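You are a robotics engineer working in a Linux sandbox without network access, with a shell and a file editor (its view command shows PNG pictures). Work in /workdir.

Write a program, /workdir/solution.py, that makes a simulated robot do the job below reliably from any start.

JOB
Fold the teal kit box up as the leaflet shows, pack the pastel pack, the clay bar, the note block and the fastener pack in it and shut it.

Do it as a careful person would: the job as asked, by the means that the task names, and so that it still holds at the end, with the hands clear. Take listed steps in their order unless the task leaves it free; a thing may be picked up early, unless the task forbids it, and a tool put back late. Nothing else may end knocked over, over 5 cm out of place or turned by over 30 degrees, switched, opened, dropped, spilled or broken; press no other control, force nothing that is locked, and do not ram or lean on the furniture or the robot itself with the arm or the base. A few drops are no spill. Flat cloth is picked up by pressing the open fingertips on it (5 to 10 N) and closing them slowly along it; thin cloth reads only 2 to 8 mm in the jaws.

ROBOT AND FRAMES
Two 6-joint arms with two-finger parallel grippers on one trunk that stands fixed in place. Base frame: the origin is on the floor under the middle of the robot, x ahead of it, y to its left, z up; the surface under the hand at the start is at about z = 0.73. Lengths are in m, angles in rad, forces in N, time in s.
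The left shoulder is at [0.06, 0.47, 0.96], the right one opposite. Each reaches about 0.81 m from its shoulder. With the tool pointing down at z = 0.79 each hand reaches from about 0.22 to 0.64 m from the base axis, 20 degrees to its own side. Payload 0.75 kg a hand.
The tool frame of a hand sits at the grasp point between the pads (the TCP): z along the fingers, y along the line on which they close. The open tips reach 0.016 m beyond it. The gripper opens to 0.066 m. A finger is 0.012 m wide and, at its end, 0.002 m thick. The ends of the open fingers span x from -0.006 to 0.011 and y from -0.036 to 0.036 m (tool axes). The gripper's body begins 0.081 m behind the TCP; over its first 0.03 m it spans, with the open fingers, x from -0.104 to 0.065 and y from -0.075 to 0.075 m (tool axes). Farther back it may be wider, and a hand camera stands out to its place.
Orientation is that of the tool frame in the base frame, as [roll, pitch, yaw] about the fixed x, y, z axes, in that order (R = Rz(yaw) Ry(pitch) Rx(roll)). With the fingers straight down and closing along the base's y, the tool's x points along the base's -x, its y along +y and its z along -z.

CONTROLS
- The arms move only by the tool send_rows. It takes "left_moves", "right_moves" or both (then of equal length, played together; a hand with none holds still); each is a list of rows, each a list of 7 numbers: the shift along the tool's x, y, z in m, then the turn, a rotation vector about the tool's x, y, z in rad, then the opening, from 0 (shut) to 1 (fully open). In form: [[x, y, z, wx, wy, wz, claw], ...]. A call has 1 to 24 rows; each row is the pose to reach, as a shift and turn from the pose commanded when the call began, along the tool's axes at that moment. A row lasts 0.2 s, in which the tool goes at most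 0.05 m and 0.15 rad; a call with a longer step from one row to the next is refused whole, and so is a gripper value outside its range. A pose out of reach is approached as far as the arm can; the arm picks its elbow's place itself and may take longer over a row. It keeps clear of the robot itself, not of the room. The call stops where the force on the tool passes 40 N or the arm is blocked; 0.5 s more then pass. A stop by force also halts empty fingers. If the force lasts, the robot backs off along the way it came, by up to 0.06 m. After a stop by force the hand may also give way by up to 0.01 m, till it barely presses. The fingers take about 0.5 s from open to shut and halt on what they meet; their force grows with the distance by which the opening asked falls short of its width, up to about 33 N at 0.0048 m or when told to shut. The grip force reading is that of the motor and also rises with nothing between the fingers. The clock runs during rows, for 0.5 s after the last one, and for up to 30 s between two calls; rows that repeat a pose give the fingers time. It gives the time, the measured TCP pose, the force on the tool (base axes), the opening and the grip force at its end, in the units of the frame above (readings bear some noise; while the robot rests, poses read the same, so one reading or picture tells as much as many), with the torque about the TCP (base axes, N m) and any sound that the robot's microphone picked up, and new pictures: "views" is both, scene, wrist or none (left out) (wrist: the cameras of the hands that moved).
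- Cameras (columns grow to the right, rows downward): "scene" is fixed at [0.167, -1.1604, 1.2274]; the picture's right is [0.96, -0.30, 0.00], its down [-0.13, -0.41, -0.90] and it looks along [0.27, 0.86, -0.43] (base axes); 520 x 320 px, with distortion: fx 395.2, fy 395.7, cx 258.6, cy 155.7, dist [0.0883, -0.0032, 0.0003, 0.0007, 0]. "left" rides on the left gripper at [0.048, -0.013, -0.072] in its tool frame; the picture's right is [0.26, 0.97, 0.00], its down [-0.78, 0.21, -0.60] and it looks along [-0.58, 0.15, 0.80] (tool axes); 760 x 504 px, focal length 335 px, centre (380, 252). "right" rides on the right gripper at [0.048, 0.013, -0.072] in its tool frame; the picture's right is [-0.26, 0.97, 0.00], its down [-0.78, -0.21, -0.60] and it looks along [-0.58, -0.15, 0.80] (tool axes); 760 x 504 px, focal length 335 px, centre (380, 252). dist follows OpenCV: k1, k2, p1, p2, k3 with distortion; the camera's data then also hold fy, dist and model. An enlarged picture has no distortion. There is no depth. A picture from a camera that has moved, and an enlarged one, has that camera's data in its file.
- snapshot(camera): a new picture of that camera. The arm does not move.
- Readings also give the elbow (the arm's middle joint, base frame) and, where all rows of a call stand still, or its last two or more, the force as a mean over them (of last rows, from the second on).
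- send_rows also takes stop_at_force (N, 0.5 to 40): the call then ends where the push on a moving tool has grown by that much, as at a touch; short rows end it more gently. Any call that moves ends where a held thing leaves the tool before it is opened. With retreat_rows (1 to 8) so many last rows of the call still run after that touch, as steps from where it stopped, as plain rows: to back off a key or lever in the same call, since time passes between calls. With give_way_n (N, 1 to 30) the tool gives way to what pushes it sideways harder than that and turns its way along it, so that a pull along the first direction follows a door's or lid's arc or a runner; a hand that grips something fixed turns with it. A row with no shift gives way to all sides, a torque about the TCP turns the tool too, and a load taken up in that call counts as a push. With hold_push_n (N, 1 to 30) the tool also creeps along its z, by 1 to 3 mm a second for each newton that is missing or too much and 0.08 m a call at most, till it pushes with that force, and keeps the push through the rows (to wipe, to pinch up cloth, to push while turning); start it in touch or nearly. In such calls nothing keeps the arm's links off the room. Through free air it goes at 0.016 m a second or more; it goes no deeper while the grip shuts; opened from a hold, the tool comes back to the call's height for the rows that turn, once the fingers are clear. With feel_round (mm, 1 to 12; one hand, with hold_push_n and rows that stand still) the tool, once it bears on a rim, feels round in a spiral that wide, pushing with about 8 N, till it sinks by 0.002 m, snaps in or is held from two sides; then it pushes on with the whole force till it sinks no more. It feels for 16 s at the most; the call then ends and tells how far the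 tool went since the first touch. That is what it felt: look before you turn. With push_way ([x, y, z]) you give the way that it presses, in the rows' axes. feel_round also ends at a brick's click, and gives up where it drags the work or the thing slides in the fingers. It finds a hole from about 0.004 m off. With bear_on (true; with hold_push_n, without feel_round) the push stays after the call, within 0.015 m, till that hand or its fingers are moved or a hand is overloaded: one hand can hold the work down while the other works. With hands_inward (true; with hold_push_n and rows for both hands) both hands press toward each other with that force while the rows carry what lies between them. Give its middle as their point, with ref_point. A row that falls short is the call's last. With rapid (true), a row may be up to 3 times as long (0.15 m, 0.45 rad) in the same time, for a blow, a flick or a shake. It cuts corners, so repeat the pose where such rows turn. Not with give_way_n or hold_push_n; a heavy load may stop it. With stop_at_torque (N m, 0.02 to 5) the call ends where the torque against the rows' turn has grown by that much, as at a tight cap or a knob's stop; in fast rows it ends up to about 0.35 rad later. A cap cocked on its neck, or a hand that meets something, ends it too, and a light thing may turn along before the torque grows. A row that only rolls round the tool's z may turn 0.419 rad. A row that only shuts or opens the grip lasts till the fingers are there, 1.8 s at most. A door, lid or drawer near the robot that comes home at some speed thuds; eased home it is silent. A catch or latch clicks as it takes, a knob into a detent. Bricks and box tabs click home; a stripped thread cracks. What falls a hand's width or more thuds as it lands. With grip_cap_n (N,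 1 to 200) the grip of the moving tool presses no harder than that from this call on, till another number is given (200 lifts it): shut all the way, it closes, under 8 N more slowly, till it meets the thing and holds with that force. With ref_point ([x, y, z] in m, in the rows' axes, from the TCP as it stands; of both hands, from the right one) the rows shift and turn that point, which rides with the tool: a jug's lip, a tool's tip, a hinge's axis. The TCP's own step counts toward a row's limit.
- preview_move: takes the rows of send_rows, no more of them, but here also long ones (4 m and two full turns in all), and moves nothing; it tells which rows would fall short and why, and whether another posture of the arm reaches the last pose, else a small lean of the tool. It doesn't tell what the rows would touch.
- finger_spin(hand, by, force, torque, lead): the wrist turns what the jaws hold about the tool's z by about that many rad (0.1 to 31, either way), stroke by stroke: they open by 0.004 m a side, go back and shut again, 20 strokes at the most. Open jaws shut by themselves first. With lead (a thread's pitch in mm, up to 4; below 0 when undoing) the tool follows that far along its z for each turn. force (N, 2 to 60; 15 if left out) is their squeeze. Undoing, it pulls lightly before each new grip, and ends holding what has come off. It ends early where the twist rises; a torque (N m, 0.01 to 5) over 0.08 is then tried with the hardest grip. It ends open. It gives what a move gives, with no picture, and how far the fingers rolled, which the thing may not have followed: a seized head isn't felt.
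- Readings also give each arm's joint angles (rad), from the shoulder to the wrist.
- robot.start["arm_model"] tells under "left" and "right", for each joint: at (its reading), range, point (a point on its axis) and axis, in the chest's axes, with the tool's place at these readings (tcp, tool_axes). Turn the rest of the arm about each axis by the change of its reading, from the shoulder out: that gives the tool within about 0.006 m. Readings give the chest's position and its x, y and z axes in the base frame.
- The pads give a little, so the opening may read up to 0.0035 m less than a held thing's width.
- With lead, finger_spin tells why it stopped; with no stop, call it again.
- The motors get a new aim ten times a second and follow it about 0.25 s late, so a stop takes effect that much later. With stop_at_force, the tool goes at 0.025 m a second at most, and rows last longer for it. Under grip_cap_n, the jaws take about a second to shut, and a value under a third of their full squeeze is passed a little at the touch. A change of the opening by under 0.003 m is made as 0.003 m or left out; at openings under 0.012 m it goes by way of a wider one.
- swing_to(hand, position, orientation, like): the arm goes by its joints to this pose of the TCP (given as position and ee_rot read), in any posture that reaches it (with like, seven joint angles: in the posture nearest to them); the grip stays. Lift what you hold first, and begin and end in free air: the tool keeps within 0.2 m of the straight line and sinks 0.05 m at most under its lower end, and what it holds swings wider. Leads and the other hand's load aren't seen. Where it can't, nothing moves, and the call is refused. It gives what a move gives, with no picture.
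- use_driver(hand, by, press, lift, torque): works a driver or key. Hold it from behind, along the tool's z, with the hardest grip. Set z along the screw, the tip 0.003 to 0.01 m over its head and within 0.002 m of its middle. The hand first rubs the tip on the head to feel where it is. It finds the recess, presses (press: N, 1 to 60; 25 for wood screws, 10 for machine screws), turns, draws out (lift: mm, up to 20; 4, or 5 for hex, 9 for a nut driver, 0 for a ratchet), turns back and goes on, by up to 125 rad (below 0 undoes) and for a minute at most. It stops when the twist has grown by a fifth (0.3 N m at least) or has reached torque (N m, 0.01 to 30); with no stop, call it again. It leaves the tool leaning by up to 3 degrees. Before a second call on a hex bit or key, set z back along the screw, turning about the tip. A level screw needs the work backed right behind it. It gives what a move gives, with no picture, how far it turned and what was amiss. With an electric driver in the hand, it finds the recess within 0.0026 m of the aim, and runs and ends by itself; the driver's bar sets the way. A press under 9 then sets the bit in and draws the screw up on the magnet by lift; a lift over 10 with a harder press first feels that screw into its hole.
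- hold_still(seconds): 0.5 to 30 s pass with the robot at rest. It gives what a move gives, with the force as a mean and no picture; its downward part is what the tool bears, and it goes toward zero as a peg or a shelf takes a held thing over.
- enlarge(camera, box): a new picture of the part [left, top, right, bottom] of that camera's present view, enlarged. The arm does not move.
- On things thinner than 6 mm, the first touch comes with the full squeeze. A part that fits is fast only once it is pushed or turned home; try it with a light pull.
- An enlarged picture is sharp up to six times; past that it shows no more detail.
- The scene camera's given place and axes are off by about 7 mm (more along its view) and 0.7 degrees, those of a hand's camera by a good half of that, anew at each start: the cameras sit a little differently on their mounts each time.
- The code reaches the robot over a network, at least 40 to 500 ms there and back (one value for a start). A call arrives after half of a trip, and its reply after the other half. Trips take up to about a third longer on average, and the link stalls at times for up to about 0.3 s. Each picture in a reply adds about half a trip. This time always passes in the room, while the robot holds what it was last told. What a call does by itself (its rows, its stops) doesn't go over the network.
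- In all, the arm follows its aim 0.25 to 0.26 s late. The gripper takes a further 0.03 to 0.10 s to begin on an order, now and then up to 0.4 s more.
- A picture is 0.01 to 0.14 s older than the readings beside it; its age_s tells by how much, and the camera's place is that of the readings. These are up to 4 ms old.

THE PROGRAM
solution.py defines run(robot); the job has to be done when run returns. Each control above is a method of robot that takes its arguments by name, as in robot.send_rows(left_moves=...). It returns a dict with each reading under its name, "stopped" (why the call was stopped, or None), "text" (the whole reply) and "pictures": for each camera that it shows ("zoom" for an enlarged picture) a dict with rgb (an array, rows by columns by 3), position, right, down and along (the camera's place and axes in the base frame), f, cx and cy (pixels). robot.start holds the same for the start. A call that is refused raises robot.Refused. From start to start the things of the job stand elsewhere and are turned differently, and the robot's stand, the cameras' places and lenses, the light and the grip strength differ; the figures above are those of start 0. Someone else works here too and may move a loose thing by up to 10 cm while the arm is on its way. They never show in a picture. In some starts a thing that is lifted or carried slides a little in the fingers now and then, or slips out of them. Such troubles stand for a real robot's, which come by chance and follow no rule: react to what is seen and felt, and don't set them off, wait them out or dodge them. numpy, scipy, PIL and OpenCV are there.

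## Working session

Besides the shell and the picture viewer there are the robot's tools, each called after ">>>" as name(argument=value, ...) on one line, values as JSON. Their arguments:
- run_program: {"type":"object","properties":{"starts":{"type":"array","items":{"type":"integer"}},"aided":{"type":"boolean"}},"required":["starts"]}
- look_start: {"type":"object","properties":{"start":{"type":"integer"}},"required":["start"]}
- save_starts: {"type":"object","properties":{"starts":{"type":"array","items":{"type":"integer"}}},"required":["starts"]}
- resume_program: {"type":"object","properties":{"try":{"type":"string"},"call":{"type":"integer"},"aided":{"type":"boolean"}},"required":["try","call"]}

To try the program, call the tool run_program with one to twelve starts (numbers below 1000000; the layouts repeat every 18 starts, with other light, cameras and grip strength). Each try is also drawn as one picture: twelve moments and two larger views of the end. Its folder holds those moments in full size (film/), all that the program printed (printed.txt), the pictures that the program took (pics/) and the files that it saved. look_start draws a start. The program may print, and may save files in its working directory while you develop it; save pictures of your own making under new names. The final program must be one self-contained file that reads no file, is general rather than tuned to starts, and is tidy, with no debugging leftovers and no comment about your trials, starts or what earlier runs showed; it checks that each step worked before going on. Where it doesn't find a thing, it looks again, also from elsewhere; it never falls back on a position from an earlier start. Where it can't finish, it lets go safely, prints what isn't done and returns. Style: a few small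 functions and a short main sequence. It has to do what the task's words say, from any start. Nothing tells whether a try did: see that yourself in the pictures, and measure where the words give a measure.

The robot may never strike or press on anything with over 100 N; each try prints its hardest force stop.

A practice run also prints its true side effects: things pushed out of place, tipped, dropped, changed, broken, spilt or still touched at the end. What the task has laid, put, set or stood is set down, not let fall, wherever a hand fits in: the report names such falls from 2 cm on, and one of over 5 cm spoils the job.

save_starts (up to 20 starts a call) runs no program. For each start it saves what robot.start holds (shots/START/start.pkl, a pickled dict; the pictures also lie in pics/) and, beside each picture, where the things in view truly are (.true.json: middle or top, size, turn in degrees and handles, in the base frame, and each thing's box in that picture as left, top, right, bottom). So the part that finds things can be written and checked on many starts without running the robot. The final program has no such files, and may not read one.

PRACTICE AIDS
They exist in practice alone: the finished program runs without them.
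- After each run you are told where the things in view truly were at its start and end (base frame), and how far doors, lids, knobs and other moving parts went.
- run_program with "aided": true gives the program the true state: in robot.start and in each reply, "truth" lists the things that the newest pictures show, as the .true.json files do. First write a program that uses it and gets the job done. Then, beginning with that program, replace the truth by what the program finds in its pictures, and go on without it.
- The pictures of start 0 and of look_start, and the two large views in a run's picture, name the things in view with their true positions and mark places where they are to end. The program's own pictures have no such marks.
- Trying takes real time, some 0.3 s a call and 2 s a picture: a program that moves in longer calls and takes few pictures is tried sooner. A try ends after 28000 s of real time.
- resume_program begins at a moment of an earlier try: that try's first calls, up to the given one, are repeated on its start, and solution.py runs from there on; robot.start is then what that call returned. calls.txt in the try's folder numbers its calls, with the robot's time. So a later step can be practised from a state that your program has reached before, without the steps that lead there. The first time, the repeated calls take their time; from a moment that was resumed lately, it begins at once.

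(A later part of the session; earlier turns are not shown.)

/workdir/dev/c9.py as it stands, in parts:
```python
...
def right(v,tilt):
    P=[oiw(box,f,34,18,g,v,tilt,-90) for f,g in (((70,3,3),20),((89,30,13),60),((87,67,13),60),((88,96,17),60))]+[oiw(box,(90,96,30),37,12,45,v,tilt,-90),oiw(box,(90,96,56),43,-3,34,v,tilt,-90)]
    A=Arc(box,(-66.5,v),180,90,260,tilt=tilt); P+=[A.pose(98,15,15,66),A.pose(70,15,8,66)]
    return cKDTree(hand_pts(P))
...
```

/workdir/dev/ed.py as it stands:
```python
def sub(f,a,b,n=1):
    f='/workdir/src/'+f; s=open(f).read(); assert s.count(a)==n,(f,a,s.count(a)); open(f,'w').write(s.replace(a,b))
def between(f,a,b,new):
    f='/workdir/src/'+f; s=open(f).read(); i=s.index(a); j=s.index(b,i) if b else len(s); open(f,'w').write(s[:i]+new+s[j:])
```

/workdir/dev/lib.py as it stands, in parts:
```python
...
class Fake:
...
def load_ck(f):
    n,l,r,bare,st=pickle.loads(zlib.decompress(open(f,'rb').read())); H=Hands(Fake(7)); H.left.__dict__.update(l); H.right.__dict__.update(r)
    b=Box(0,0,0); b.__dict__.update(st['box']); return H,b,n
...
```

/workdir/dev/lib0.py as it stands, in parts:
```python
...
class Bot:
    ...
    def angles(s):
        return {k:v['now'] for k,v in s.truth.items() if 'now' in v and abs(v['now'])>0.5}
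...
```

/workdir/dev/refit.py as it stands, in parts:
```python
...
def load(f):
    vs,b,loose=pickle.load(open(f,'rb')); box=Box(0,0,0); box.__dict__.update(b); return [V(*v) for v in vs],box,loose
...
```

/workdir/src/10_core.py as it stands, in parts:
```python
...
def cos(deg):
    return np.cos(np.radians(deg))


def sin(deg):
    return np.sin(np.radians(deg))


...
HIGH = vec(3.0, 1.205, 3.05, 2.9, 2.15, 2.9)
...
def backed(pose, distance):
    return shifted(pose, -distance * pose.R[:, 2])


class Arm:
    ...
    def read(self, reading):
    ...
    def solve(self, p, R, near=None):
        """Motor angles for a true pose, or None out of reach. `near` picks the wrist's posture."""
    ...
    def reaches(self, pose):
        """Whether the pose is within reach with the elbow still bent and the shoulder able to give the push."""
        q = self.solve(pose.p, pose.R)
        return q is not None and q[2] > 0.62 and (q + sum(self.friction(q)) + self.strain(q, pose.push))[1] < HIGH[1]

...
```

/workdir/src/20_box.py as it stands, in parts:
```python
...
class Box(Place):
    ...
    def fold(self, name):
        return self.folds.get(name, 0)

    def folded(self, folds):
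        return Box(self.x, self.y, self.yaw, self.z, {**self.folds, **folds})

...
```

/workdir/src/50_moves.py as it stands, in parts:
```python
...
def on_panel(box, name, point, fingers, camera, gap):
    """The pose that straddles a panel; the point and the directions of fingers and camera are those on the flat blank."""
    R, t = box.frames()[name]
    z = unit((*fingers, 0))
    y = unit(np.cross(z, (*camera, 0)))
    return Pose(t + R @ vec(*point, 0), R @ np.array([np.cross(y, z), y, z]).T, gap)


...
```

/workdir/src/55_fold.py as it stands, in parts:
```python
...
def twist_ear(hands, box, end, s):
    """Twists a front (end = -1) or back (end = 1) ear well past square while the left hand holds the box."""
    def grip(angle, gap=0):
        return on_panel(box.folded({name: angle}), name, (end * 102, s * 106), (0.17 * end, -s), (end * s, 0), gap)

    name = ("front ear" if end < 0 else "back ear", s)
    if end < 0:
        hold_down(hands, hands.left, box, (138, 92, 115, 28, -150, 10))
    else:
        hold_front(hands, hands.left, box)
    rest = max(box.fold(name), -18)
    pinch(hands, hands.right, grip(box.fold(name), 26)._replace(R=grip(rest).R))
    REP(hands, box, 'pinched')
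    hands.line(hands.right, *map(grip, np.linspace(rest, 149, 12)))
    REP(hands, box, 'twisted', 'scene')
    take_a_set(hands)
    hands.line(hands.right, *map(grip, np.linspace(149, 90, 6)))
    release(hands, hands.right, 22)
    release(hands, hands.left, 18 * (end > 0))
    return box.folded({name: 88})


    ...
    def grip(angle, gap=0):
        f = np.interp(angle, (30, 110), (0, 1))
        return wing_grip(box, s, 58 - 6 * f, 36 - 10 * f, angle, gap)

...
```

```bash
cd /workdir && cat > /tmp/t8.py <<'E'
exec(open('/workdir/dev/lib.py').read()); OFFLINE=True
m=Fake(7).start['arm_model']['right']
print([ (j['range']) for j in (m['joints'] if 'joints' in m else m)])
H,box,n=load_ck('runs/076_start11/ck_3.pkl'); print(box.folds, H.right.offset)
np.set_printoptions(precision=2)
LOW=LOW-1; HIGH=HIGH+1
for side in (83,88,92):
 for a in (-18,0,60,149):
  name=('front ear',-1); p=on_panel(box.folded({name:a,('side',-1):side}),name,(-102,-106),(-.17,1),(1,0),26)
  print(side,a,H.right.solve(p.p,p.R),H.right.solve(backed(p,85).p,p.R))
E
python3 /tmp/t8.py
```

```text
Traceback (most recent call last):
  File "/tmp/t8.py", line 3, in <module>
    print([ (j['range']) for j in (m['joints'] if 'joints' in m else m)])
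             ~^^^^^^^^^
TypeError: string indices must be integers, not 'str'
```

```bash
cd /workdir && sed -i "s/^print(\[ (j.*/print({k:v['range'] for k,v in m.items() if isinstance(v,dict) and 'range' in v} or str(m)[:900])/" /tmp/t8.py && python3 /tmp/t8.py
```

```text
{'at': [1.05331, 0.26058, 0.0, 1.2137, 0.00157, 1.68896, 1.04702], 'range': [[-3.05433, 3.05433], [-1.81514, 1.22173], [0.0, 0.0], [0.03491, 3.10669], [-3.05433, 3.05433], [-1.8326, 2.19911], [-3.05433, 3.05433]], 'point': [[0.06, -0.47, -0.048], [0.06, -0.47, 0.0], [0.06, -0.47, 0.0], [0.1267, -0.3528, 0.2745], [0.2252, -0.1798, 0.2938], [0.2744, -0.0933, 0.3035], [0.2732, -0.0952, 0.1987]], 'axis': [[0.0, 0.0, 1.0], [-0.869, 0.4948, 0.0], [0.0, 0.0, 0.0], [-0.869, 0.4948, 0.0], [0.4925, 0.865, 0.0964], [-0.8691, 0.4946, 0.0016], [-0.0121, -0.018, -0.9998]], 'slides': [False, False, False, False, False, False, False], 'tcp': [0.2721, -0.0969, 0.1038], 'tool_axes': [[-0.9999, -0.0055, 0.0114], [-0.0057, 0.9998, -0.0179], [-0.0113, -0.018, -0.9998]]}
{('side', 1): np.float64(91.92950305130631), ('front ear', 1): np.float64(88.0), ('back ear', 1): np.float64(-27.99233183159082), ('side', -1): np.float64(82.71981942521374), ('front ear', -1): np.float64(-18.212435158217996), ('back ear', -1): np.float64(-18.541713525476673)} [ 10.4 -16.4  12.5 -28.1   2.5 104.4]
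83 -18 [ 0.78  0.44  2.06  0.28  0.72 -2.98] [ 0.74  0.25  1.99  0.22  0.98 -2.93]
83 0 [ 0.79  0.45  2.06  0.35  0.7  -2.72] [ 0.74  0.25  2.    0.28  0.95 -2.66]
83 60 [ 0.79  0.46  2.03  0.5   0.57 -1.79] [ 0.73  0.23  2.03  0.39  0.8  -1.71]
83 149 [0.77 0.47 2.01 0.14 0.42 0.04] [0.76 0.21 2.05 0.11 0.63 0.07]
88 -18 [ 0.82  0.47  2.    0.18  0.8  -2.85] [ 0.8   0.3   1.91  0.15  1.06 -2.82]
88 0 [ 0.82  0.47  1.99  0.24  0.78 -2.58] [ 0.79  0.3   1.91  0.2   1.03 -2.54]
88 60 [ 0.83  0.48  1.97  0.34  0.63 -1.61] [ 0.79  0.28  1.95  0.27  0.86 -1.56]
88 149 [ 0.81  0.49  1.95 -0.02  0.51  0.21] [ 0.81  0.26  1.97 -0.01  0.72  0.2 ]
92 -18 [ 0.85  0.5   1.95  0.11  0.87 -2.76] [ 0.84  0.35  1.84  0.1   1.13 -2.75]
92 0 [ 0.85  0.5   1.94  0.17  0.84 -2.48] [ 0.83  0.34  1.84  0.14  1.1  -2.46]
92 60 [ 0.86  0.51  1.92  0.24  0.7  -1.5 ] [ 0.83  0.32  1.88  0.2   0.93 -1.47]
92 149 [ 0.84  0.52  1.9  -0.1   0.59  0.3 ] [ 0.85  0.31  1.9  -0.08  0.81  0.28]
```

```bash
cd /workdir && python3 - <<'E'
exec(open('dev/ed.py').read())
sub('55_fold.py','''    rest = max(box.fold(name), -18)
''','''    angles = max(box.fold(name), -18) + np.arange(0, 36, 3)
    rest = next((angle for angle in angles if hands.right.reaches(grip(angle - 3))), angles[0])
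''')
E
sed -n '/== 1 fold/,/== 2/p' runs/076_start15/log.txt | cut -c1-200;  sed -n '/== 17 pack/,/== 18/p' runs/076_start13/log.txt | cut -c1-150; sed -n '/== 17 pack/,/== 18/p' runs/076_start16/log.txt | cut -c1-150 | head -20; sed -n '/== 16 pack/,/== 17/p' runs/076_start17/log.txt | cut -c1-150 | head -20; grep -h -E "lies note|left note block.* 78|right note block.* 78" runs/076_start1[0-7]/log.txt
```

```text
== 1 fold up the left side
  bring 309.0 -142.6 15.3 to 310 -139.5
  fit5: 312.9 -141.0 0.6  n=252/306
  bring 312.9 -141.0 0.6 to 310 -139.0
[178] turned: LS=24 box(5 1 -1 y0 t0) |l -14 94 21 e 1 7 -13 F -3 24 3 w58.7 g8 |r 7 -1 6 e -3 -1 2 F -5 -8 28 w1.9 g0
  fit6: 314.4 -139.8 0.6 LS=8 LFE=0 LBE=0 n=254/294
[191] fold up the left side: LS=6 box(4 1 -1 y0 t0)
  bring 314.4 -139.8 0.6 to 310 -139.5
   ! 203 stopped in row 7 (right hand): the force on the tool passed its limit at 40 N (the readings are from after the stop); the commande
  FAILED fold up the left side stopped in row 7 (right hand): the force on the tool passed its limit at 40 N (the readings are from after the stop); the commanded pose is now the me
   ! 206 stopped in row 2 (right hand): the force on the tool passed its limit at 40 N (the readings are from after the stop); the commande
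  fit7: 319.1 -143.3 0.8 LS=20 LFE=4 LBE=1 n=260/306
[221] fold up the left side: LS=18 box(5 0 -1 y0 t0)
  bring 319.1 -143.3 0.8 to 310 -136.9
[234] turned: LBE=-14 LFE=-14 LS=142 box(5 0 -1 y0 t0) |l -16 47 30 e -1 3 1 F -2 10 15 w36.4 g1 |r 8 -0 6 e -2 -0 2 F -5 -6 26 w1.8 g0
[237] set: LBE=-70 LFE=-70 LS=158 box(6 0 -1 y0 t0) |l -16 45 28 e -1 1 -1 F -6 19 18 w36.3 g1 |r 8 -0 6 e -2 -0 2 F -4 -6 27 w1.8 g0
  fit8: 320.0 -142.9 0.8 LS=94 LFE=-36 LBE=-39 n=256/302
[250] fold up the left side: LBE=-37 LFE=-37 LS=94 box(5 -0 -1 y0 t0)
checkpoint 2 at call 250
== 2 turn in the left front ear
== 17 pack the clay bar
  bring 325.4 -102.1 0.1 to 329 -100
  spot16 left clay bar 342.1 144.2 84.7 739.6 [ 0.4 -0.3]
  spot17 left clay bar 342.7 123.3 83.5 730.6 [-22.  -53.3]
  spot18 left clay bar 340.8 142.3 85.1 739.6 [ 0.5 -0.5]
[898] gripped:  box(-0 1 0 y1 t0) |l 15 226 19 e 1 -3 3 F 1 -0 -2 w0.0 g18
  FAILED pack the clay bar the clay bar is not in the jaws
  fit30: 325.5 -102.4 0.1  n=336/411
[911] pack the clay bar:  box(-1 1 0 y1 t0)
  spot19 left clay bar 361.3 81.4 83.4 739.6 [-0.5  2.6]
  lies clay bar [ 55.9 153.8   6. ] [ 17.  147.3   9. ] [ 54.9 220.3   9. ]
  bring 325.5 -102.4 0.1 to 329 -100
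  spot20 left clay bar 363.8 89.9 83.6 739.6 [  0.2 -16.8]
  spot21 left clay bar 366.8 57.4 39.9 739.6 [ -8.6 -31.9]
  spot22 left clay bar 361.4 81.4 83.6 739.6 [-0.6  2.7]
  spot23 left clay bar 364.6 62.8 82.7 730.6 [-21.9 -57. ]
  spot24 left clay bar 362.6 79.9 83.7 739.6 [ 0.3 -0.4]
[951] gripped:  box(-1 1 0 y1 t0) |l 37 163 20 e 2 -3 4 F 1 -0 0 w29.9 g3
[952] carried:  box(-1 1 0 y1 t0) |l -21 14 61 e -1 -0 -1 F -5 12 2 w29.9 g3
  spot25 left clay bar 309.5 -87.1 13.6 784.6 [-22.5 -61.2]
  spot26 left clay bar 306.3 -74.5 0.9 784.6 [ 2.1 -7.6]
  spot27 left clay bar 338.5 -94.2 89.7 784.6 [-28.3 -54.3]
  spot28 left clay bar 306.3 -74.5 0.9 784.6 [ 2.1 -7.6]
  spot29 left clay bar 338.5 -94.2 89.7 784.6 [-28.3 -54.3]
  fit31: 325.5 -102.6 -0.0  n=351/437
[970] pack the clay bar:  box(-1 2 0 y1 t0)
  spot30 right clay bar 303.2 -71.6 89.8 733.6 [0.7 0.6]
  lies clay bar [-2.3  1.   0. ] [-37.4  -4.1   3. ] [-7.2 66.   3. ]
checkpoint 18 at call 973
== 18 shut the lid
== 17 pack the clay bar
  bring 339.3 -104.2 -2.0 to 329 -100
  spot18 left clay bar 348.2 139.9 1.8 738.9 [0.5 0.2]
  spot19 left clay bar 353.3 92.7 1.0 729.9 [-21.8 -53.1]
  spot20 left clay bar 349.0 113.5 0.5 738.9 [0.3 0.2]
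  spot21 left clay bar 351.9 77.3 86.0 738.9 [  0.1 -34.9]
  spot22 left clay bar 354.3 98.2 85.3 738.9 [1.2 7.7]
  spot23 left clay bar 351.8 66.8 86.0 738.9 [  1.8 -12. ]
  FAILED pack the clay bar the clay bar has been moved
  fit28: 339.3 -104.1 -2.1  n=308/400
[868] pack the clay bar:  box(-7 1 1 y0 t0)
  spot24 left clay bar 351.2 65.7 86.0 738.9 [ 0.4 -2.2]
  lies clay bar [ 25.8 140.1   6. ] [-10.4 134.6   9. ] [ 22.  205.6   9. ]
  bring 339.3 -104.1 -2.1 to 329 -100
  spot25 left clay bar 352.8 79.3 85.5 738.9 [  0.1 -36.1]
  spot26 left clay bar 350.8 48.9 85.5 738.9 [ -0.2 -26.5]
  spot27 left clay bar 351.0 64.8 85.7 738.9 [ 0.1 -4.1]
  spot28 left clay bar 353.7 41.1 79.8 729.9 [-22.  -52.8]
  spot29 left clay bar 351.1 60.2 85.6 738.9 [ 0.4 -0.1]
[906] gripped:  box(-7 1 1 y0 t0) |l 4 151 13 e -1 2 -3 F -0 3 3 w29.9 g4
== 16 pack the fastener pack
  bring 338.5 -101.2 -3.1 to 329 -100
  spot13 left fastener pack 297.2 99.9 76.2 739.1 [1.1 0.4]
  spot14 left fastener pack 304.0 111.9 83.8 730.1 [-25.  -35.3]
  spot15 left fastener pack 297.4 83.8 77.6 730.1 [-24.7 -34.8]
  spot16 left fastener pack 296.5 99.5 76.2 739.1 [0.7 0.5]
[797] gripped:  box(-3 0 1 y0 t0) |l -51 206 14 e -0 -2 -2 F 2 -2 1 w0.0 g0
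  FAILED pack the fastener pack the fastener pack is not in the jaws
  fit26: 338.4 -101.2 -3.0  n=327/413
[810] pack the fastener pack:  box(-2 0 1 y0 t0)
  spot17 left fastener pack 369.5 122.8 75.3 739.1 [-0.5 -0.4]
  lies fastener pack [ 39.3 266.4   6. ] [ -1.4 197.6   9. ] [ 40.  253.1   9. ]
  bring 338.4 -101.2 -3.0 to 329 -100
  spot18 left fastener pack 369.6 123.0 74.9 739.1 [0.5 0.8]
  spot19 left fastener pack 377.4 134.4 77.7 730.1 [-25.1 -34.9]
  spot20 left fastener pack 369.8 106.4 77.5 730.1 [-24.7 -35.4]
  spot21 left fastener pack 369.4 122.1 74.8 739.1 [0.8 0.8]
[834] gripped:  box(-2 0 1 y0 t0) |l 23 233 17 e 2 -1 1 F 1 -0 -1 w31.4 g5
[836] carried:  box(-2 0 1 y0 t0) |l -21 -30 62 e -1 1 -0 F -7 13 1 w31.4 g5
  spot22 left fastener pack 321.7 -124.5 10.1 784.9 [-25.8 -42.3]
  spot3 right note block 355.8 -147.9 86.4 786.2 [1.4 3.7]
  lies note block [-0.7 -3.5  0. ] [  4.  -70.7   3. ] [ 42.6 -24.3   3. ]
  spot2 right note block 434.8 22.0 78.7 739.9 [1.9 2.3]
  spot3 right note block 356.2 -150.1 89.2 785.0 [2.2 3. ]
  lies note block [-1.7 -1.5  0. ] [  2.8 -68.9   3. ] [ 41.7 -22.1   3. ]
  spot3 right note block 354.0 -147.1 88.5 785.7 [3.3 5. ]
  lies note block [-3.1 -0.8  0. ] [  1.4 -68.2   3. ] [ 40.4 -21.4   3. ]
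  spot3 left note block 354.3 -144.7 84.9 784.8 [4.4 1. ]
  lies note block [-0.7 -1.8  0. ] [  3.7 -69.2   3. ] [ 42.8 -22.3   3. ]
  spot3 right note block 350.6 -151.4 86.6 787.8 [2.7 5. ]
  lies note block [-3.  -2.4  0. ] [  1.7 -69.6   3. ] [ 40.2 -23.2   3. ]
  spot3 left note block 361.5 -148.1 88.2 782.3 [0.4 0.5]
  lies note block [ 0.1 -0.6  0. ] [  4.9 -67.8   3. ] [ 43.3 -21.5   3. ]
  spot1 left note block 384.5 78.3 76.3 739.1 [1.8 2.5]
  spot2 right note block 383.8 78.0 76.2 739.1 [1.6 2.1]
  spot3 right note block 358.7 -146.8 85.5 784.4 [0.9 2.1]
  lies note block [-0.6 -1.1  0. ] [  4.2 -68.2   3. ] [ 42.5 -22.    3. ]
```

```bash
cd /workdir && cat > dev/goods.py <<'E'
import sys,glob,pickle,numpy as np
for d in sys.argv[1:]:
    print(d); last={}
    for f in sorted(glob.glob(d+'/fit*.truth')):
        t,n=pickle.load(open(f,'rb')); b=t['teal kit box']; a=np.radians(b['yaw']+90); o=''
        for g in ('note block','pastel pack','fastener pack','clay bar'):
            if g not in t: continue
            p=(np.array(t[g]['centre'])-b['centre'])*1000; u,v=p[0]*np.cos(a)+p[1]*np.sin(a),-p[0]*np.sin(a)+p[1]*np.cos(a); y=(t[g]['yaw']-b['yaw']+90)%180-90
            if abs(v)<85 and (g not in last or np.abs(np.array([u,v,y])-last[g]).max()>2.1): o+=f' {g[:4]}({u:.0f} {v:.0f} y{y:.0f})'; last[g]=np.array([u,v,y])
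        if o: print('  ',n,o,end=';')
    print()
E
python3 dev/goods.py runs/076_start1[023-7] runs/067_start[1248]; grep -E "checkpoint 1[4-9]" runs/076_start13/log.txt
```

```text
runs/076_start10
   726  note(24 -48 y-1);   760  past(30 28 y-1);   804  note(27 -50 y-4) fast(-19 -40 y0);   844  clay(-21 29 y0);
runs/076_start12
   784  note(22 -46 y0);   825  past(33 22 y-1);   865  note(25 -47 y-3) fast(-19 -42 y-1);   901  clay(-18 30 y-1);
runs/076_start13
   797  note(22 -45 y-1);   839  past(31 28 y0);   878  note(36 -52 y-19) past(34 26 y-1) fast(-16 -42 y-1);   969  clay(-22 31 y0);   1034  note(37 -50 y-16);
runs/076_start14
   761  note(24 -45 y-1);   799  past(28 25 y0);   845  note(26 -46 y-4) fast(-17 -41 y0);   884  clay(-20 30 y0);
runs/076_start15
   774  note(21 -47 y0);   809  past(29 25 y0);   850  note(25 -48 y-3) fast(-19 -43 y0);   888  past(31 23 y-3) clay(-20 32 y-1);
runs/076_start16
   759  note(27 -45 y1);   794  past(30 27 y2);   833  fast(-18 -42 y0);   927  clay(-19 33 y0);   989  note(29 -44 y1);
runs/076_start17
   744  note(24 -45 y0);   779  past(30 28 y1);   853  fast(-20 -41 y0);   889  clay(-23 31 y0);
runs/067_start1
   1059  note(24 -46 y0);   1095  past(28 26 y0);   1219  note(28 -46 y0) fast(-21 -45 y-1);   1254  clay(-20 28 y-1);
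runs/067_start2
   697  note(24 -45 y0);   762  past(27 27 y0);   801  fast(-22 -42 y0);   837  clay(-24 31 y0);
runs/067_start4
   685  note(22 -46 y0);   736  past(25 28 y0);   773  fast(-22 -40 y0);   805  clay(-23 30 y-1);   869  note(26 -45 y0) past(28 29 y1);
runs/067_start8
   799  note(24 -46 y-1);   834  past(31 26 y0);   903  note(27 -47 y-3) fast(-19 -43 y2);   935  clay(-22 29 y-1);
checkpoint 14 at call 764
checkpoint 15 at call 801
checkpoint 16 at call 843
checkpoint 17 at call 882
checkpoint 18 at call 973
checkpoint 19 at call 1035
```

```bash
cd /workdir && cat > dev/series.py <<'E'
import sys,glob,pickle
names=sys.argv[1].split(',')
for d in sys.argv[2:]:
    print(d[5:],end=': ')
    for f in sorted(glob.glob(d+'/fit*.truth')):
        t,n=pickle.load(open(f,'rb')); v=[t[k]['now'] for k in names if k in t]
        if v and v[0]>60: print(f'{n}:'+'/'.join('%.1f'%x for x in v),end=' ')
    print()
E
python3 dev/series.py "wall top" runs/076_start1[0367] runs/067_start[248]; grep checkpoint runs/076_start10/log.txt | tr '\n' ' ' | sed 's/checkpoint //g;s/ at call /@/g'; echo; grep -E "level|\] shut" runs/076_start1[0357]/log.txt runs/067_start[248]/log.txt | cut -c1-190
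```

```text
076_start10: 442:92.4 463:92.4 494:90.5 529:88.9 554:86.2 586:86.1 623:85.1 657:84.3 690:83.2 726:83.2 760:83.2 804:83.2 844:83.2 912:82.3 
076_start13: 498:90.7 519:90.7 550:89.1 582:87.7 604:85.4 636:85.3 673:84.0 691:82.6 727:81.9 763:81.0 797:81.0 839:81.0 878:81.0 910:81.0 969:81.0 1034:80.7 
076_start16: 434:91.6 452:91.5 486:89.8 522:88.2 544:85.4 563:84.4 597:84.4 618:83.2 653:82.3 691:81.6 726:80.9 759:80.9 794:80.9 833:80.9 867:80.9 927:80.9 989:80.5 
076_start17: 452:93.3 473:93.3 504:91.4 537:89.8 562:87.5 597:87.5 631:86.2 671:85.5 709:84.6 744:84.6 779:84.6 809:84.6 853:84.6 889:84.6 954:83.8 
067_start2: 401:80.2 419:80.2 448:79.4 485:78.8 507:76.6 537:76.6 571:76.3 605:76.0 639:75.6 663:90.4 697:90.4 762:90.4 801:90.4 837:90.4 900:88.9 
067_start4: 404:80.1 420:80.1 450:79.4 481:78.6 501:76.7 534:76.7 566:76.5 598:76.1 631:75.9 652:83.0 685:83.0 707:83.0 736:83.0 773:83.0 805:83.0 869:81.9 
067_start8: 369:84.7 385:84.7 414:84.1 445:83.7 468:83.1 498:83.1 530:82.7 562:82.3 595:82.0 617:93.6 654:93.6 704:93.6 754:93.6 799:93.6 834:93.6 903:93.6 935:93.6 996:91.9 1013:91.8 
0@60 1@140 2@219 3@270 4@304 5@337 6@387 7@443 8@495 9@530 10@555 11@587 12@624 13@658 14@691 15@730 16@764 17@808 18@848 19@913 
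runs/076_start10/log.txt:[899] level: back=88 lid=95 flap=84 box(-5 -1 -0 y-0 t0) |l 95 56 121 e -2 -1 -0 F 9 -9 -4 w1.8 g0 |r -37 -18 48 e 1 -2 -2 F -1 -0 2 w66.1 g0
runs/076_start10/log.txt:[913] shut the lid: LBE=90 box(-4 1 -0 y1 t0)
runs/076_start13/log.txt:[1021] level: lid=94 flap=86 box(-6 -1 0 y-1 t0) |l 98 57 120 e 1 -0 -1 F 8 -8 -4 w1.6 g0 |r -38 -17 49 e 0 -1 -2 F -1 1 5 w65.8 g0
runs/076_start13/log.txt:[1035] shut the lid: back=87 box(-1 1 0 y1 t0)
runs/076_start15/log.txt:[940] level: lid=94 flap=86 box(2 -2 -1 y-0 t0) |l 97 58 120 e -0 1 -1 F 8 -8 -4 w1.6 g0 |r -36 -17 49 e 2 -2 -2 F -1 -1 6 w65.5 g0
runs/076_start15/log.txt:[954] shut the lid: back=87 box(6 0 -1 y-0 t0)
runs/076_start15/log.txt:[961] level: flap=84 box(6 0 -1 y-0 t0) |r -68 -18 49 e -2 -2 -1 F -0 -1 9 w65.4 g0
runs/076_start15/log.txt:[973] shut the lid:  box(5 -0 -1 y0 t0)
runs/076_start17/log.txt:[941] level: lid=95 flap=84 box(-6 -1 1 y-1 t0) |l 97 57 122 e -0 0 0 F 10 -8 -3 w1.7 g0 |r -38 -18 48 e 1 -2 -2 F -2 -2 6 w66.1 g0
runs/076_start17/log.txt:[955] shut the lid:  box(-3 -0 1 y1 t0)
runs/067_start2/log.txt:[889] level: lid=93 flap=87 box(-9 -5 0 y-1 t0) |l 98 57 120 e 1 0 -1 F 8 -7 -3 w1.5 g0 |r -38 -18 48 e 0 -2 -2 F -1 -2 3 w65.7 g0
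runs/067_start2/log.txt:[901] shut the lid: back=87 LBE=90 flap=85 box(-4 -3 0 y-1 t0)
runs/067_start4/log.txt:[858] level: lid=93 flap=87 box(-2 -10 -3 y-1 t0) |l 97 57 121 e 0 0 0 F 7 -7 -4 w1.6 g0 |r -38 -16 49 e 1 -0 -2 F -1 0 5 w66.0 g0
runs/067_start4/log.txt:[870] shut the lid: back=87 box(3 -6 -3 y-1 t0)
runs/067_start8/log.txt:[985] level: lid=94 flap=86 box(-5 -4 -0 y-1 t0) |l 97 58 119 e 0 1 -2 F 7 -7 -4 w1.9 g0 |r -37 -18 49 e 1 -2 -2 F 0 -0 4 w65.9 g0
runs/067_start8/log.txt:[997] shut the lid: back=87 box(-0 -2 -0 y0 t0)
runs/067_start8/log.txt:[1004] level: lid=96 flap=84 box(-0 -2 -0 y0 t0) |r -68 -18 48 e -2 -1 -1 F 1 1 7 w65.6 g0
runs/067_start8/log.txt:[1014] shut the lid:  box(-1 -2 -0 y1 t0)
```

```bash
cd /workdir && ls && wc -l src/*.py && cat src/10_core.py src/20_box.py
```

```text
__pycache__
build.sh
dev
geo.py
m.png
m1.png
old
pics
runs
shots
solution.py
src
start0
  324 src/10_core.py
  107 src/20_box.py
  188 src/30_vision.py
   60 src/40_survey.py
  115 src/45_track.py
   72 src/47_goods.py
  186 src/50_moves.py
  333 src/55_fold.py
  128 src/60_pack.py
   81 src/70_main.py
 1594 total
"""Folds the kit box, packs the four goods and shuts it. Lengths are in mm, fold angles in degrees."""
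from collections import namedtuple
from contextlib import suppress
from functools import partial

import cv2
import numpy as np
from scipy.spatial.transform import Rotation


class Failed(Exception):
    """A step could not be finished."""


class Stopped(Failed):
    """The robot ended a move early."""


# ---------------------------------------------------------------- geometry

def vec(*v):
    return np.array(v, float)


def unit(v):
    return np.asarray(v, float) / np.linalg.norm(v)


def rotv(v):
    return cv2.Rodrigues(np.asarray(v, float))[0]


def logr(R):
    return Rotation.from_matrix(R).as_rotvec()


def turn(axis, rad):
    c, s = np.cos(rad), np.sin(rad)
    return np.array(([[1, 0, 0], [0, c, -s], [0, s, c]], [[c, 0, s], [0, 1, 0], [-s, 0, c]],
                     [[c, -s, 0], [s, c, 0], [0, 0, 1]])[axis])


def Rx(deg):
    return turn(0, np.radians(deg))


def Ry(deg):
    return turn(1, np.radians(deg))


def Rz(deg):
    return turn(2, np.radians(deg))


def cos(deg):
    return np.cos(np.radians(deg))


def sin(deg):
    return np.sin(np.radians(deg))


def heading(deg):
    return vec(cos(deg), sin(deg), 0)


def gauss_newton(residual, x, sigma, mean, scale, steps=5):
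    """Robust least squares with a Gaussian prior; gives the estimate, its covariance and the residuals."""
    x = np.array(x, float)
    for _ in range(steps):
        r = residual(x)
        J = np.array([(residual(x + e * 0.02) - r) / 0.02 for e in np.eye(len(x))]).T
        w = 0.25 / (1 + (r / scale) ** 2) / max(1, scale)
        H = J.T @ (J * w[:, None]) + np.diag(sigma ** -2.0)
        x = x - np.linalg.solve(H, J.T @ (w * r) + (x - mean) / sigma ** 2)
    return x, np.linalg.inv(H), residual(x)


# ---------------------------------------------------------------- arms

# The point between the fingertips' ends, the tool's axes, the opening and the force to bear with (N).
Pose = namedtuple("Pose", "p R gap push", defaults=(np.zeros(3),))
OPEN, FULL_GRIP = 66.0, 200
TIP = vec(3.4, 0, 15.8)                  # the fingertips' end, from the TCP
DOWN = np.diag([-1.0, 1.0, -1.0])
LINKS = np.array([(0, 0, 0), (60, 0, 300), (200, 0, 0), (100, 0, 0), (100, 0, 0), (99.8, 0, 0)])
FLANGE = np.array([[0, 0, 1.0], [0, 1, 0], [-1, 0, 0]])
LOW = vec(-3.0, -1.75, 0.3, -2.9, -1.75, -2.9)
HIGH = vec(3.0, 1.205, 3.05, 2.9, 2.15, 2.9)
STIFFNESS = vec(70, 215, 185, 75, 110, 30)


def axes(toward, lean, camera):
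    """Tool axes: the wrist leans by `lean` to the heading `toward`, the camera's side faces the heading `camera`."""
    return Rz(toward) @ Ry(lean) @ Rz(camera - toward - 180) @ DOWN


def shifted(pose, shift):
    return pose._replace(p=pose.p + shift, push=np.zeros(3))


def raised(pose, height):
    return shifted(pose, vec(0, 0, height))


def backed(pose, distance):
    return shifted(pose, -distance * pose.R[:, 2])


class Arm:
    """Kinematics of one arm. Joint values are those of the motors; `offset` turns them into true angles."""

    def __init__(self, name, reading):
        self.name, self.side = name, 1 if name == "left" else -1
        self.shoulder = vec(60, 470 * self.side, 960)
        self.offset, self.mount, self.white = np.zeros(6), np.zeros(6), np.ones(3)
        self.read(reading)
        self.gap = self.width
        self.adopt_reading()

    def read(self, reading):
        p = 1000 * vec(*reading[self.name + "_position"])
        R = Rotation.from_euler("xyz", reading[self.name + "_ee_rot"]).as_matrix()
        self.joints = list(reading[self.name + "_joint angles"])
        q = vec(*self.joints)[[0, 1, 3, 4, 5, 6]] * (-self.side, 1, 1, -self.side, 1, -self.side)
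        self.q = self.refine(p + R @ TIP, R, q)
        self.width = 1000 * reading[self.name + "_gripper_width"]
        self.force, self.grip = vec(*reading[self.name + "_ft_force"]), reading[self.name + "_gripper_force"]

    def adopt_reading(self):
        """Makes the place where the arm has got to its goal."""
        self.goal, self.lean, self.trim, self.push = self.q, np.zeros(6), np.zeros(6), np.zeros(3)
        self.sent = self.command(self.q)

    def chain(self, q):
        p, R, points, axes = self.shoulder, np.eye(3), [], []
        for axis, angle, link in zip((2, 1, 1, 0, 1, 0), q - vec(0, 0, np.pi / 2, 0, 0, 0), LINKS):
            points.append(p)
            axes.append(R[:, axis])
            R = R @ turn(axis, angle)
            p = p + R @ link
        R = R @ FLANGE
        return p + R @ TIP, R, np.array(points), np.array(axes)

    def refine(self, p, R, q):
        for _ in range(12):
            p0, R0, points, axes = self.chain(q)
            e = np.r_[(p - p0) / 300, logr(R @ R0.T)]
            if np.abs(e).max() < 1e-5:
                break
            J = np.vstack([np.cross(axes, p0 - points).T / 300, axes.T])
            d = np.linalg.solve(J.T @ J + 1e-4 * np.eye(6), J.T @ e)
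            q = q + d * min(1, 0.3 / np.abs(d).max())
        return q

    def tip(self, q):
        """True pose of the fingertips at these motor angles."""
        return self.chain(q + self.offset / 1000)[:2]

    @property
    def pose(self):
        return Pose(*self.tip(self.goal), self.gap, self.push)

    @property
    def miss(self):
        """How far the fingertips are from their goal."""
        return np.linalg.norm(self.tip(self.goal)[0] - self.tip(self.q)[0])

    def solve(self, p, R, near=None):
        """Motor angles for a true pose, or None out of reach. `near` picks the wrist's posture."""
        w = p - R @ (TIP + vec(0, 0, 199.8)) - self.shoulder
        upper, span = np.hypot(60, 300), np.linalg.norm(w)
        if span > upper + 299:
            return None
        rise = np.arcsin(w[2] / span) + np.arccos((upper ** 2 + span ** 2 - 300 ** 2) / (2 * upper * span))
        pitch = np.pi - np.arccos((upper ** 2 + 300 ** 2 - span ** 2) / (600 * upper)) - rise
        waist, shoulder = np.arctan2(w[1], w[0]), np.arctan2(300, 60) - rise
        M = (turn(2, waist) @ turn(1, pitch)).T @ R @ FLANGE.T
        options = [vec(waist, shoulder, pitch + np.pi / 2 - shoulder, np.arctan2(s * M[1, 0], -s * M[2, 0]),
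                       s * np.arccos(np.clip(M[0, 0], -1, 1)), np.arctan2(s * M[0, 1], s * M[0, 2]))
                   - self.offset / 1000 for s in (1, -1)]
        q = options[0] if near is None else min(options, key=lambda o: abs(o[3] - near[3]))
        return q if (q > LOW).all() and (q < HIGH).all() else None

    def reaches(self, pose):
        """Whether the pose is within reach with the elbow still bent and the shoulder able to give the push."""
        q = self.solve(pose.p, pose.R)
        return q is not None and q[2] > 0.62 and (q + sum(self.friction(q)) + self.strain(q, pose.push))[1] < HIGH[1]

    def first_reached(self, poses):
        """The first of the poses that is within reach, else the last."""
        return next(filter(self.reaches, poses), poses[-1])

    def friction(self, q):
        """Half width of the band in which each joint comes to rest, and the lead that makes up for its sag."""
        tip, _, points, axes = self.chain(q)
        weight = sum(share * np.cross(axes, p - points)[:, 2] * (np.arange(6) <= last) for share, p, last in
                     ((0.5, points[2], 1), (0.35, points[4], 2), (0.15, tip, 4))) / 1000
        return ((vec(4.8, 4, 5, 2.7, 2.5, 6) + 24 * np.abs(weight)) / 1000, vec(0, 60, 62, 320, 140, 0) * weight / 1000)

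    def strain(self, q, push):
        """How far the soft joints give under a push."""
        tip, _, points, axes = self.chain(q)
        return np.cross(axes, tip - points) @ push / 1000 / STIFFNESS

    def command(self, q):
        """Makes q the goal; gives the TCP pose to command so that the tip gets there and bears with `push`."""
        step = q - self.goal
        self.lean = np.clip(self.lean + step / 0.0015, -1, 1)
        self.trim *= np.exp(-np.abs(step[:3]).sum() / 0.6)
        self.goal = q
        band, sag = self.friction(q)
        p, R = self.chain(q + self.lean * band + sag + self.strain(q, self.push) + self.trim)[:2]
        return p - R @ TIP, R


class Hands:
    """Moves the two arms along paths given in the base frame."""

    def __init__(self, robot):
        self.robot = robot
        self.left, self.right = Arm("left", robot.start), Arm("right", robot.start)
        self.clicks, self.bare_table = 0, None

    def play(self, paths, **options):
        """paths: arm -> list of (motor angles, opening, push), a row each."""
        rows = []
        for i in range(max(map(len, paths.values()))):
            steps = {}
            for arm, path in paths.items():
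                q, arm.gap, arm.push = path[min(i, len(path) - 1)]
                (p0, R0), (p, R) = rows[-1][arm][:2] if rows else arm.sent, arm.command(q)
                steps[arm] = (p0, R0, p - p0, logr(R0.T @ R))
            count = 1 + int(max(max(np.linalg.norm(d) / 48, np.linalg.norm(w) / 0.145) for _, _, d, w in steps.values()))
            rows += [{arm: (p + f * d, R @ rotv(f * w), arm.gap) for arm, (p, R, d, w) in steps.items()}
                     for f in np.arange(1, count + 1) / count]
        for first in range(0, len(rows), 24):
            self.send(rows[first:first + 24], options)

    def send(self, rows, options):
        moves = {}
        for arm in rows[0]:
            (p0, R0), arm.sent = arm.sent, rows[-1][arm][:2]
            moves[arm.name + "_moves"] = np.array([[*(R0.T @ (p - p0) / 1000), *logr(R0.T @ R), np.clip(gap / OPEN, 0, 1)]
                                                   for p, R, gap in (row[arm] for row in rows)]).tolist()
        reply = self.robot.send_rows(**moves, **options)
        self.clicks += reply["text"].count("click")
        for arm in (self.left, self.right):
            arm.read(reply)
        DEBUG_LOG(self, reply)
        short = [arm for arm in rows[0] if reply["stopped"] or arm.name + " hand out of reach" in reply["text"]]
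        if short:
            for arm in short:
                arm.adopt_reading()
            self.realign()
            raise Stopped(reply["stopped"] or f"the {short[0].name} hand fell short")

    def realign(self):
        """Makes the robot's commanded poses those that are reckoned with here: rows only add to them, and stops alter them."""
        for arm in (self.left, self.right):
            p, R = arm.sent
            with suppress(self.robot.Refused):
                arm.read(self.robot.swing_to(hand=arm.name, position=(p / 1000).tolist(), like=arm.joints,
                                             orientation=Rotation.from_matrix(R).as_euler("xyz").tolist()))

    @staticmethod
    def straight(arm, poses, speed):
        """Rows along straight lines through the poses, at `speed` mm a row."""
        q, path = arm.goal, []
        here = arm.pose
        for pose in poses:
            w = logr(here.R.T @ pose.R)
            count = int(np.ceil(max(np.linalg.norm(pose.p - here.p) / speed, np.linalg.norm(w) / min(0.125, speed / 70), 0.1)))
            for f in np.arange(1, count + 1) / count:
                q = arm.solve(here.p + f * (pose.p - here.p), here.R @ rotv(f * w), q)
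                if q is None:
                    raise Failed(f"the {arm.name} hand cannot reach {np.round(pose.p)}")
                path.append((q, here.gap + f * (pose.gap - here.gap), here.push + f * (pose.push - here.push)))
            here = pose
        return path

    @staticmethod
    def by_joints(arm, pose):
        """Rows that take the joints evenly to a pose."""
        q = arm.solve(pose.p, pose.R)
        if q is None:
            raise Failed(f"the {arm.name} hand cannot reach {np.round(pose.p)}")
        fine = [arm.goal + f * (q - arm.goal) for f in np.linspace(0, 1, 13)]
        tips = [arm.tip(a) for a in fine]
        most = max(max(np.linalg.norm(b[0] - a[0]) / 32, np.linalg.norm(logr(a[1].T @ b[1])) / 0.11)
                   for a, b in zip(tips, tips[1:]))
        count = int(12 * most) + 1
        return [(arm.goal + (q - arm.goal) * (i + 1) / count, pose.gap, pose.push) for i in range(count)]

    def line(self, arm, *poses, speed=20, **options):
        self.play({arm: self.straight(arm, poses, speed)}, **options)

    def insist(self, arm, *poses, speed=20):
        """Works through the poses; after a stop it goes on from the nearest of them."""
        for _ in range(3):
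            try:
                return self.line(arm, *poses, speed=speed)
            except Stopped:
                poses = poses[int(np.argmin([np.linalg.norm(pose.p - arm.pose.p) for pose in poses])):]
        raise Failed(f"the {arm.name} hand is blocked")

    def swing(self, arm, pose):
        self.play({arm: self.by_joints(arm, pose)})

    def stay(self, arm, gap=None, rows=2, **options):
        self.play({arm: [(arm.goal, arm.gap if gap is None else gap, arm.push)] * rows}, **options)

    def settle(self, arm, within=1.2):
        """Corrects what friction has left between the goal and the reading, unless the hand is held back."""
        for _ in range(3):
            error = arm.goal - arm.q
            if not within < arm.miss < 14:
                break
            band = arm.friction(arm.goal)[0]
            wrong = np.abs(error) > vec(0.7, 0.7, 1, 3, 2, 5) / 1000
            lean = np.where(wrong, np.sign(error), arm.lean)
            arm.trim += np.where(lean == arm.lean, error * wrong, -0.25 * lean * band)
            arm.lean = lean
            self.stay(arm)


# ---------------------------------------------------------------- the box

TABLE, CARD = 730.0, 3.0


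def _across(half):
    return half + [(u, -v) for u, v in half[::-1]]


def _panels():
    """name: (parent, a point of the crease, its axis, outline) on the flat blank; x runs to the lid, y to the left."""
    panels = {
        "floor": (None, None, None, _across([(-66.5, 81.5), (66.5, 81.5)])),
        "front": ("floor", (-66.5, 0), (0, 1), _across([(-109.6, 83), (-66.5, 83)])),
        "top": ("front", (-109.6, 0), (0, 1), _across([(-116.3, 78.5), (-109.6, 78.5)])),
        "inner": ("top", (-116.3, 0), (0, 1), _across([(-157, 76.7), (-116.3, 78.5)])),
        "back": ("floor", (66.5, 0), (0, -1), _across([(66.5, 83), (109.6, 83)])),
        "lid": ("back", (109.6, 0), (0, -1), _across([(109.6, 78), (232.3, 78)])),
        "flap": ("lid", (232.3, 0), (0, -1), _across([(232.3, 72.7), (266.6, 61)])),
    }
    for s in (1, -1):
        for name, parent, point, axis, outline in (
            ("side", "floor", (0, 81.5), (s, 0), [(-64.5, 81.5), (-64.5, 124.6), (63.2, 124.6), (63.2, 81.5)]),
            ("front ear", ("side", s), (-63.2, 0), (0, 1),
             [(-117.4, 83.6), (-117.4, 112.6), (-98.5, 122.4), (-63.2, 122.4), (-63.2, 83.6)]),
            ("back ear", ("side", s), (63.2, 0), (0, -1), [(63.2, 85), (63.2, 122.7), (93, 122.7), (112, 113), (112, 85)]),
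            ("wing", "lid", (0, 77.1), (s, 0),
             [(114.7, 77.1), (117, 86.5), (125.7, 96.3), (138, 104.8), (154, 112.7), (211.8, 112.7), (225.7, 77.1)]),
        ):
            panels[name, s] = (parent, (point[0], point[1] * s), axis, [(u, v * s) for u, v in outline])
    return panels


def _rim_samples():
    """Points along every panel's outline: panel number, place and direction on the blank."""
    rows = []
    for k, (_, _, _, outline) in enumerate(PANELS.values()):
        for a, b in zip(np.array(outline, float), np.roll(outline, -1, 0)):
            length = np.linalg.norm(b - a)
            count = int((length - 3) / 4 + 0.5)
            rows += [[k, *(a + (b - a) * (1.5 + (i + 0.5) / count * (length - 3)) / length), *unit(b - a)]
                     for i in range(count)]
    return np.array(rows)


PANELS = _panels()
RIM = _rim_samples()


class Place:
    """Where a thing stands: the middle of its underside, and how it is turned."""

    def __init__(self, x, y, yaw, z):
        self.x, self.y, self.yaw, self.z = x, y, yaw, z
        self.origin, self.R = vec(x, y, z), Rz(yaw)

    def pose(self, p, R, gap, push=(0, 0, 0)):
        """A pose of the fingertips, from the thing's frame into the base frame."""
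        return Pose(self.origin + self.R @ np.asarray(p, float), self.R @ R, gap, self.R @ np.asarray(push, float))

    def local(self, p):
        return (p - self.origin) @ self.R


class Box(Place):
    """Where the box's floor lies and how far each crease is folded."""

    def __init__(self, x, y, yaw, z=TABLE, folds=None):
        super().__init__(x, y, yaw, z)
        self.folds = dict(folds or {})

    def fold(self, name):
        return self.folds.get(name, 0)

    def folded(self, folds):
        return Box(self.x, self.y, self.yaw, self.z, {**self.folds, **folds})

    def moved(self, x, y, yaw):
        return Box(x, y, yaw, self.z, self.folds)

    def point(self, name, u, v, w=0):
        """A point of the blank (w from its middle plane, up) on that panel, in the box's frame."""
        R, t = self.frames()[name]
        return self.local(t + R @ vec(u, v, w))

    def frames(self):
        """name -> (R, t), which take a point of the flat blank's middle plane into the base frame."""
        frames = {"floor": (self.R, self.origin + vec(0, 0, CARD / 2))}
        for name, (parent, point, axis, _) in PANELS.items():
            if parent:
                R, c = rotv(np.radians(self.fold(name)) * vec(*axis, 0)), vec(*point, 0)
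                Rp, tp = frames[parent]
                frames[name] = (Rp @ R, tp + Rp @ (c - R @ c))
        return frames

    def place(self, panel, points):
        """Points of the blank, each on the panel of the given number, in the base frame."""
        frames = self.frames()
        R, t = (np.array([frames[name][i] for name in PANELS]) for i in (0, 1))
        return np.einsum("nij,nj->ni", R[panel], points) + t[panel]

    def solids(self):
        """The corners of each panel's two faces."""
        return [np.array([(u, v, z) for z in (-CARD / 2, CARD / 2) for u, v in PANELS[name][3]]) @ R.T + t
                for name, (R, t) in self.frames().items()]
```

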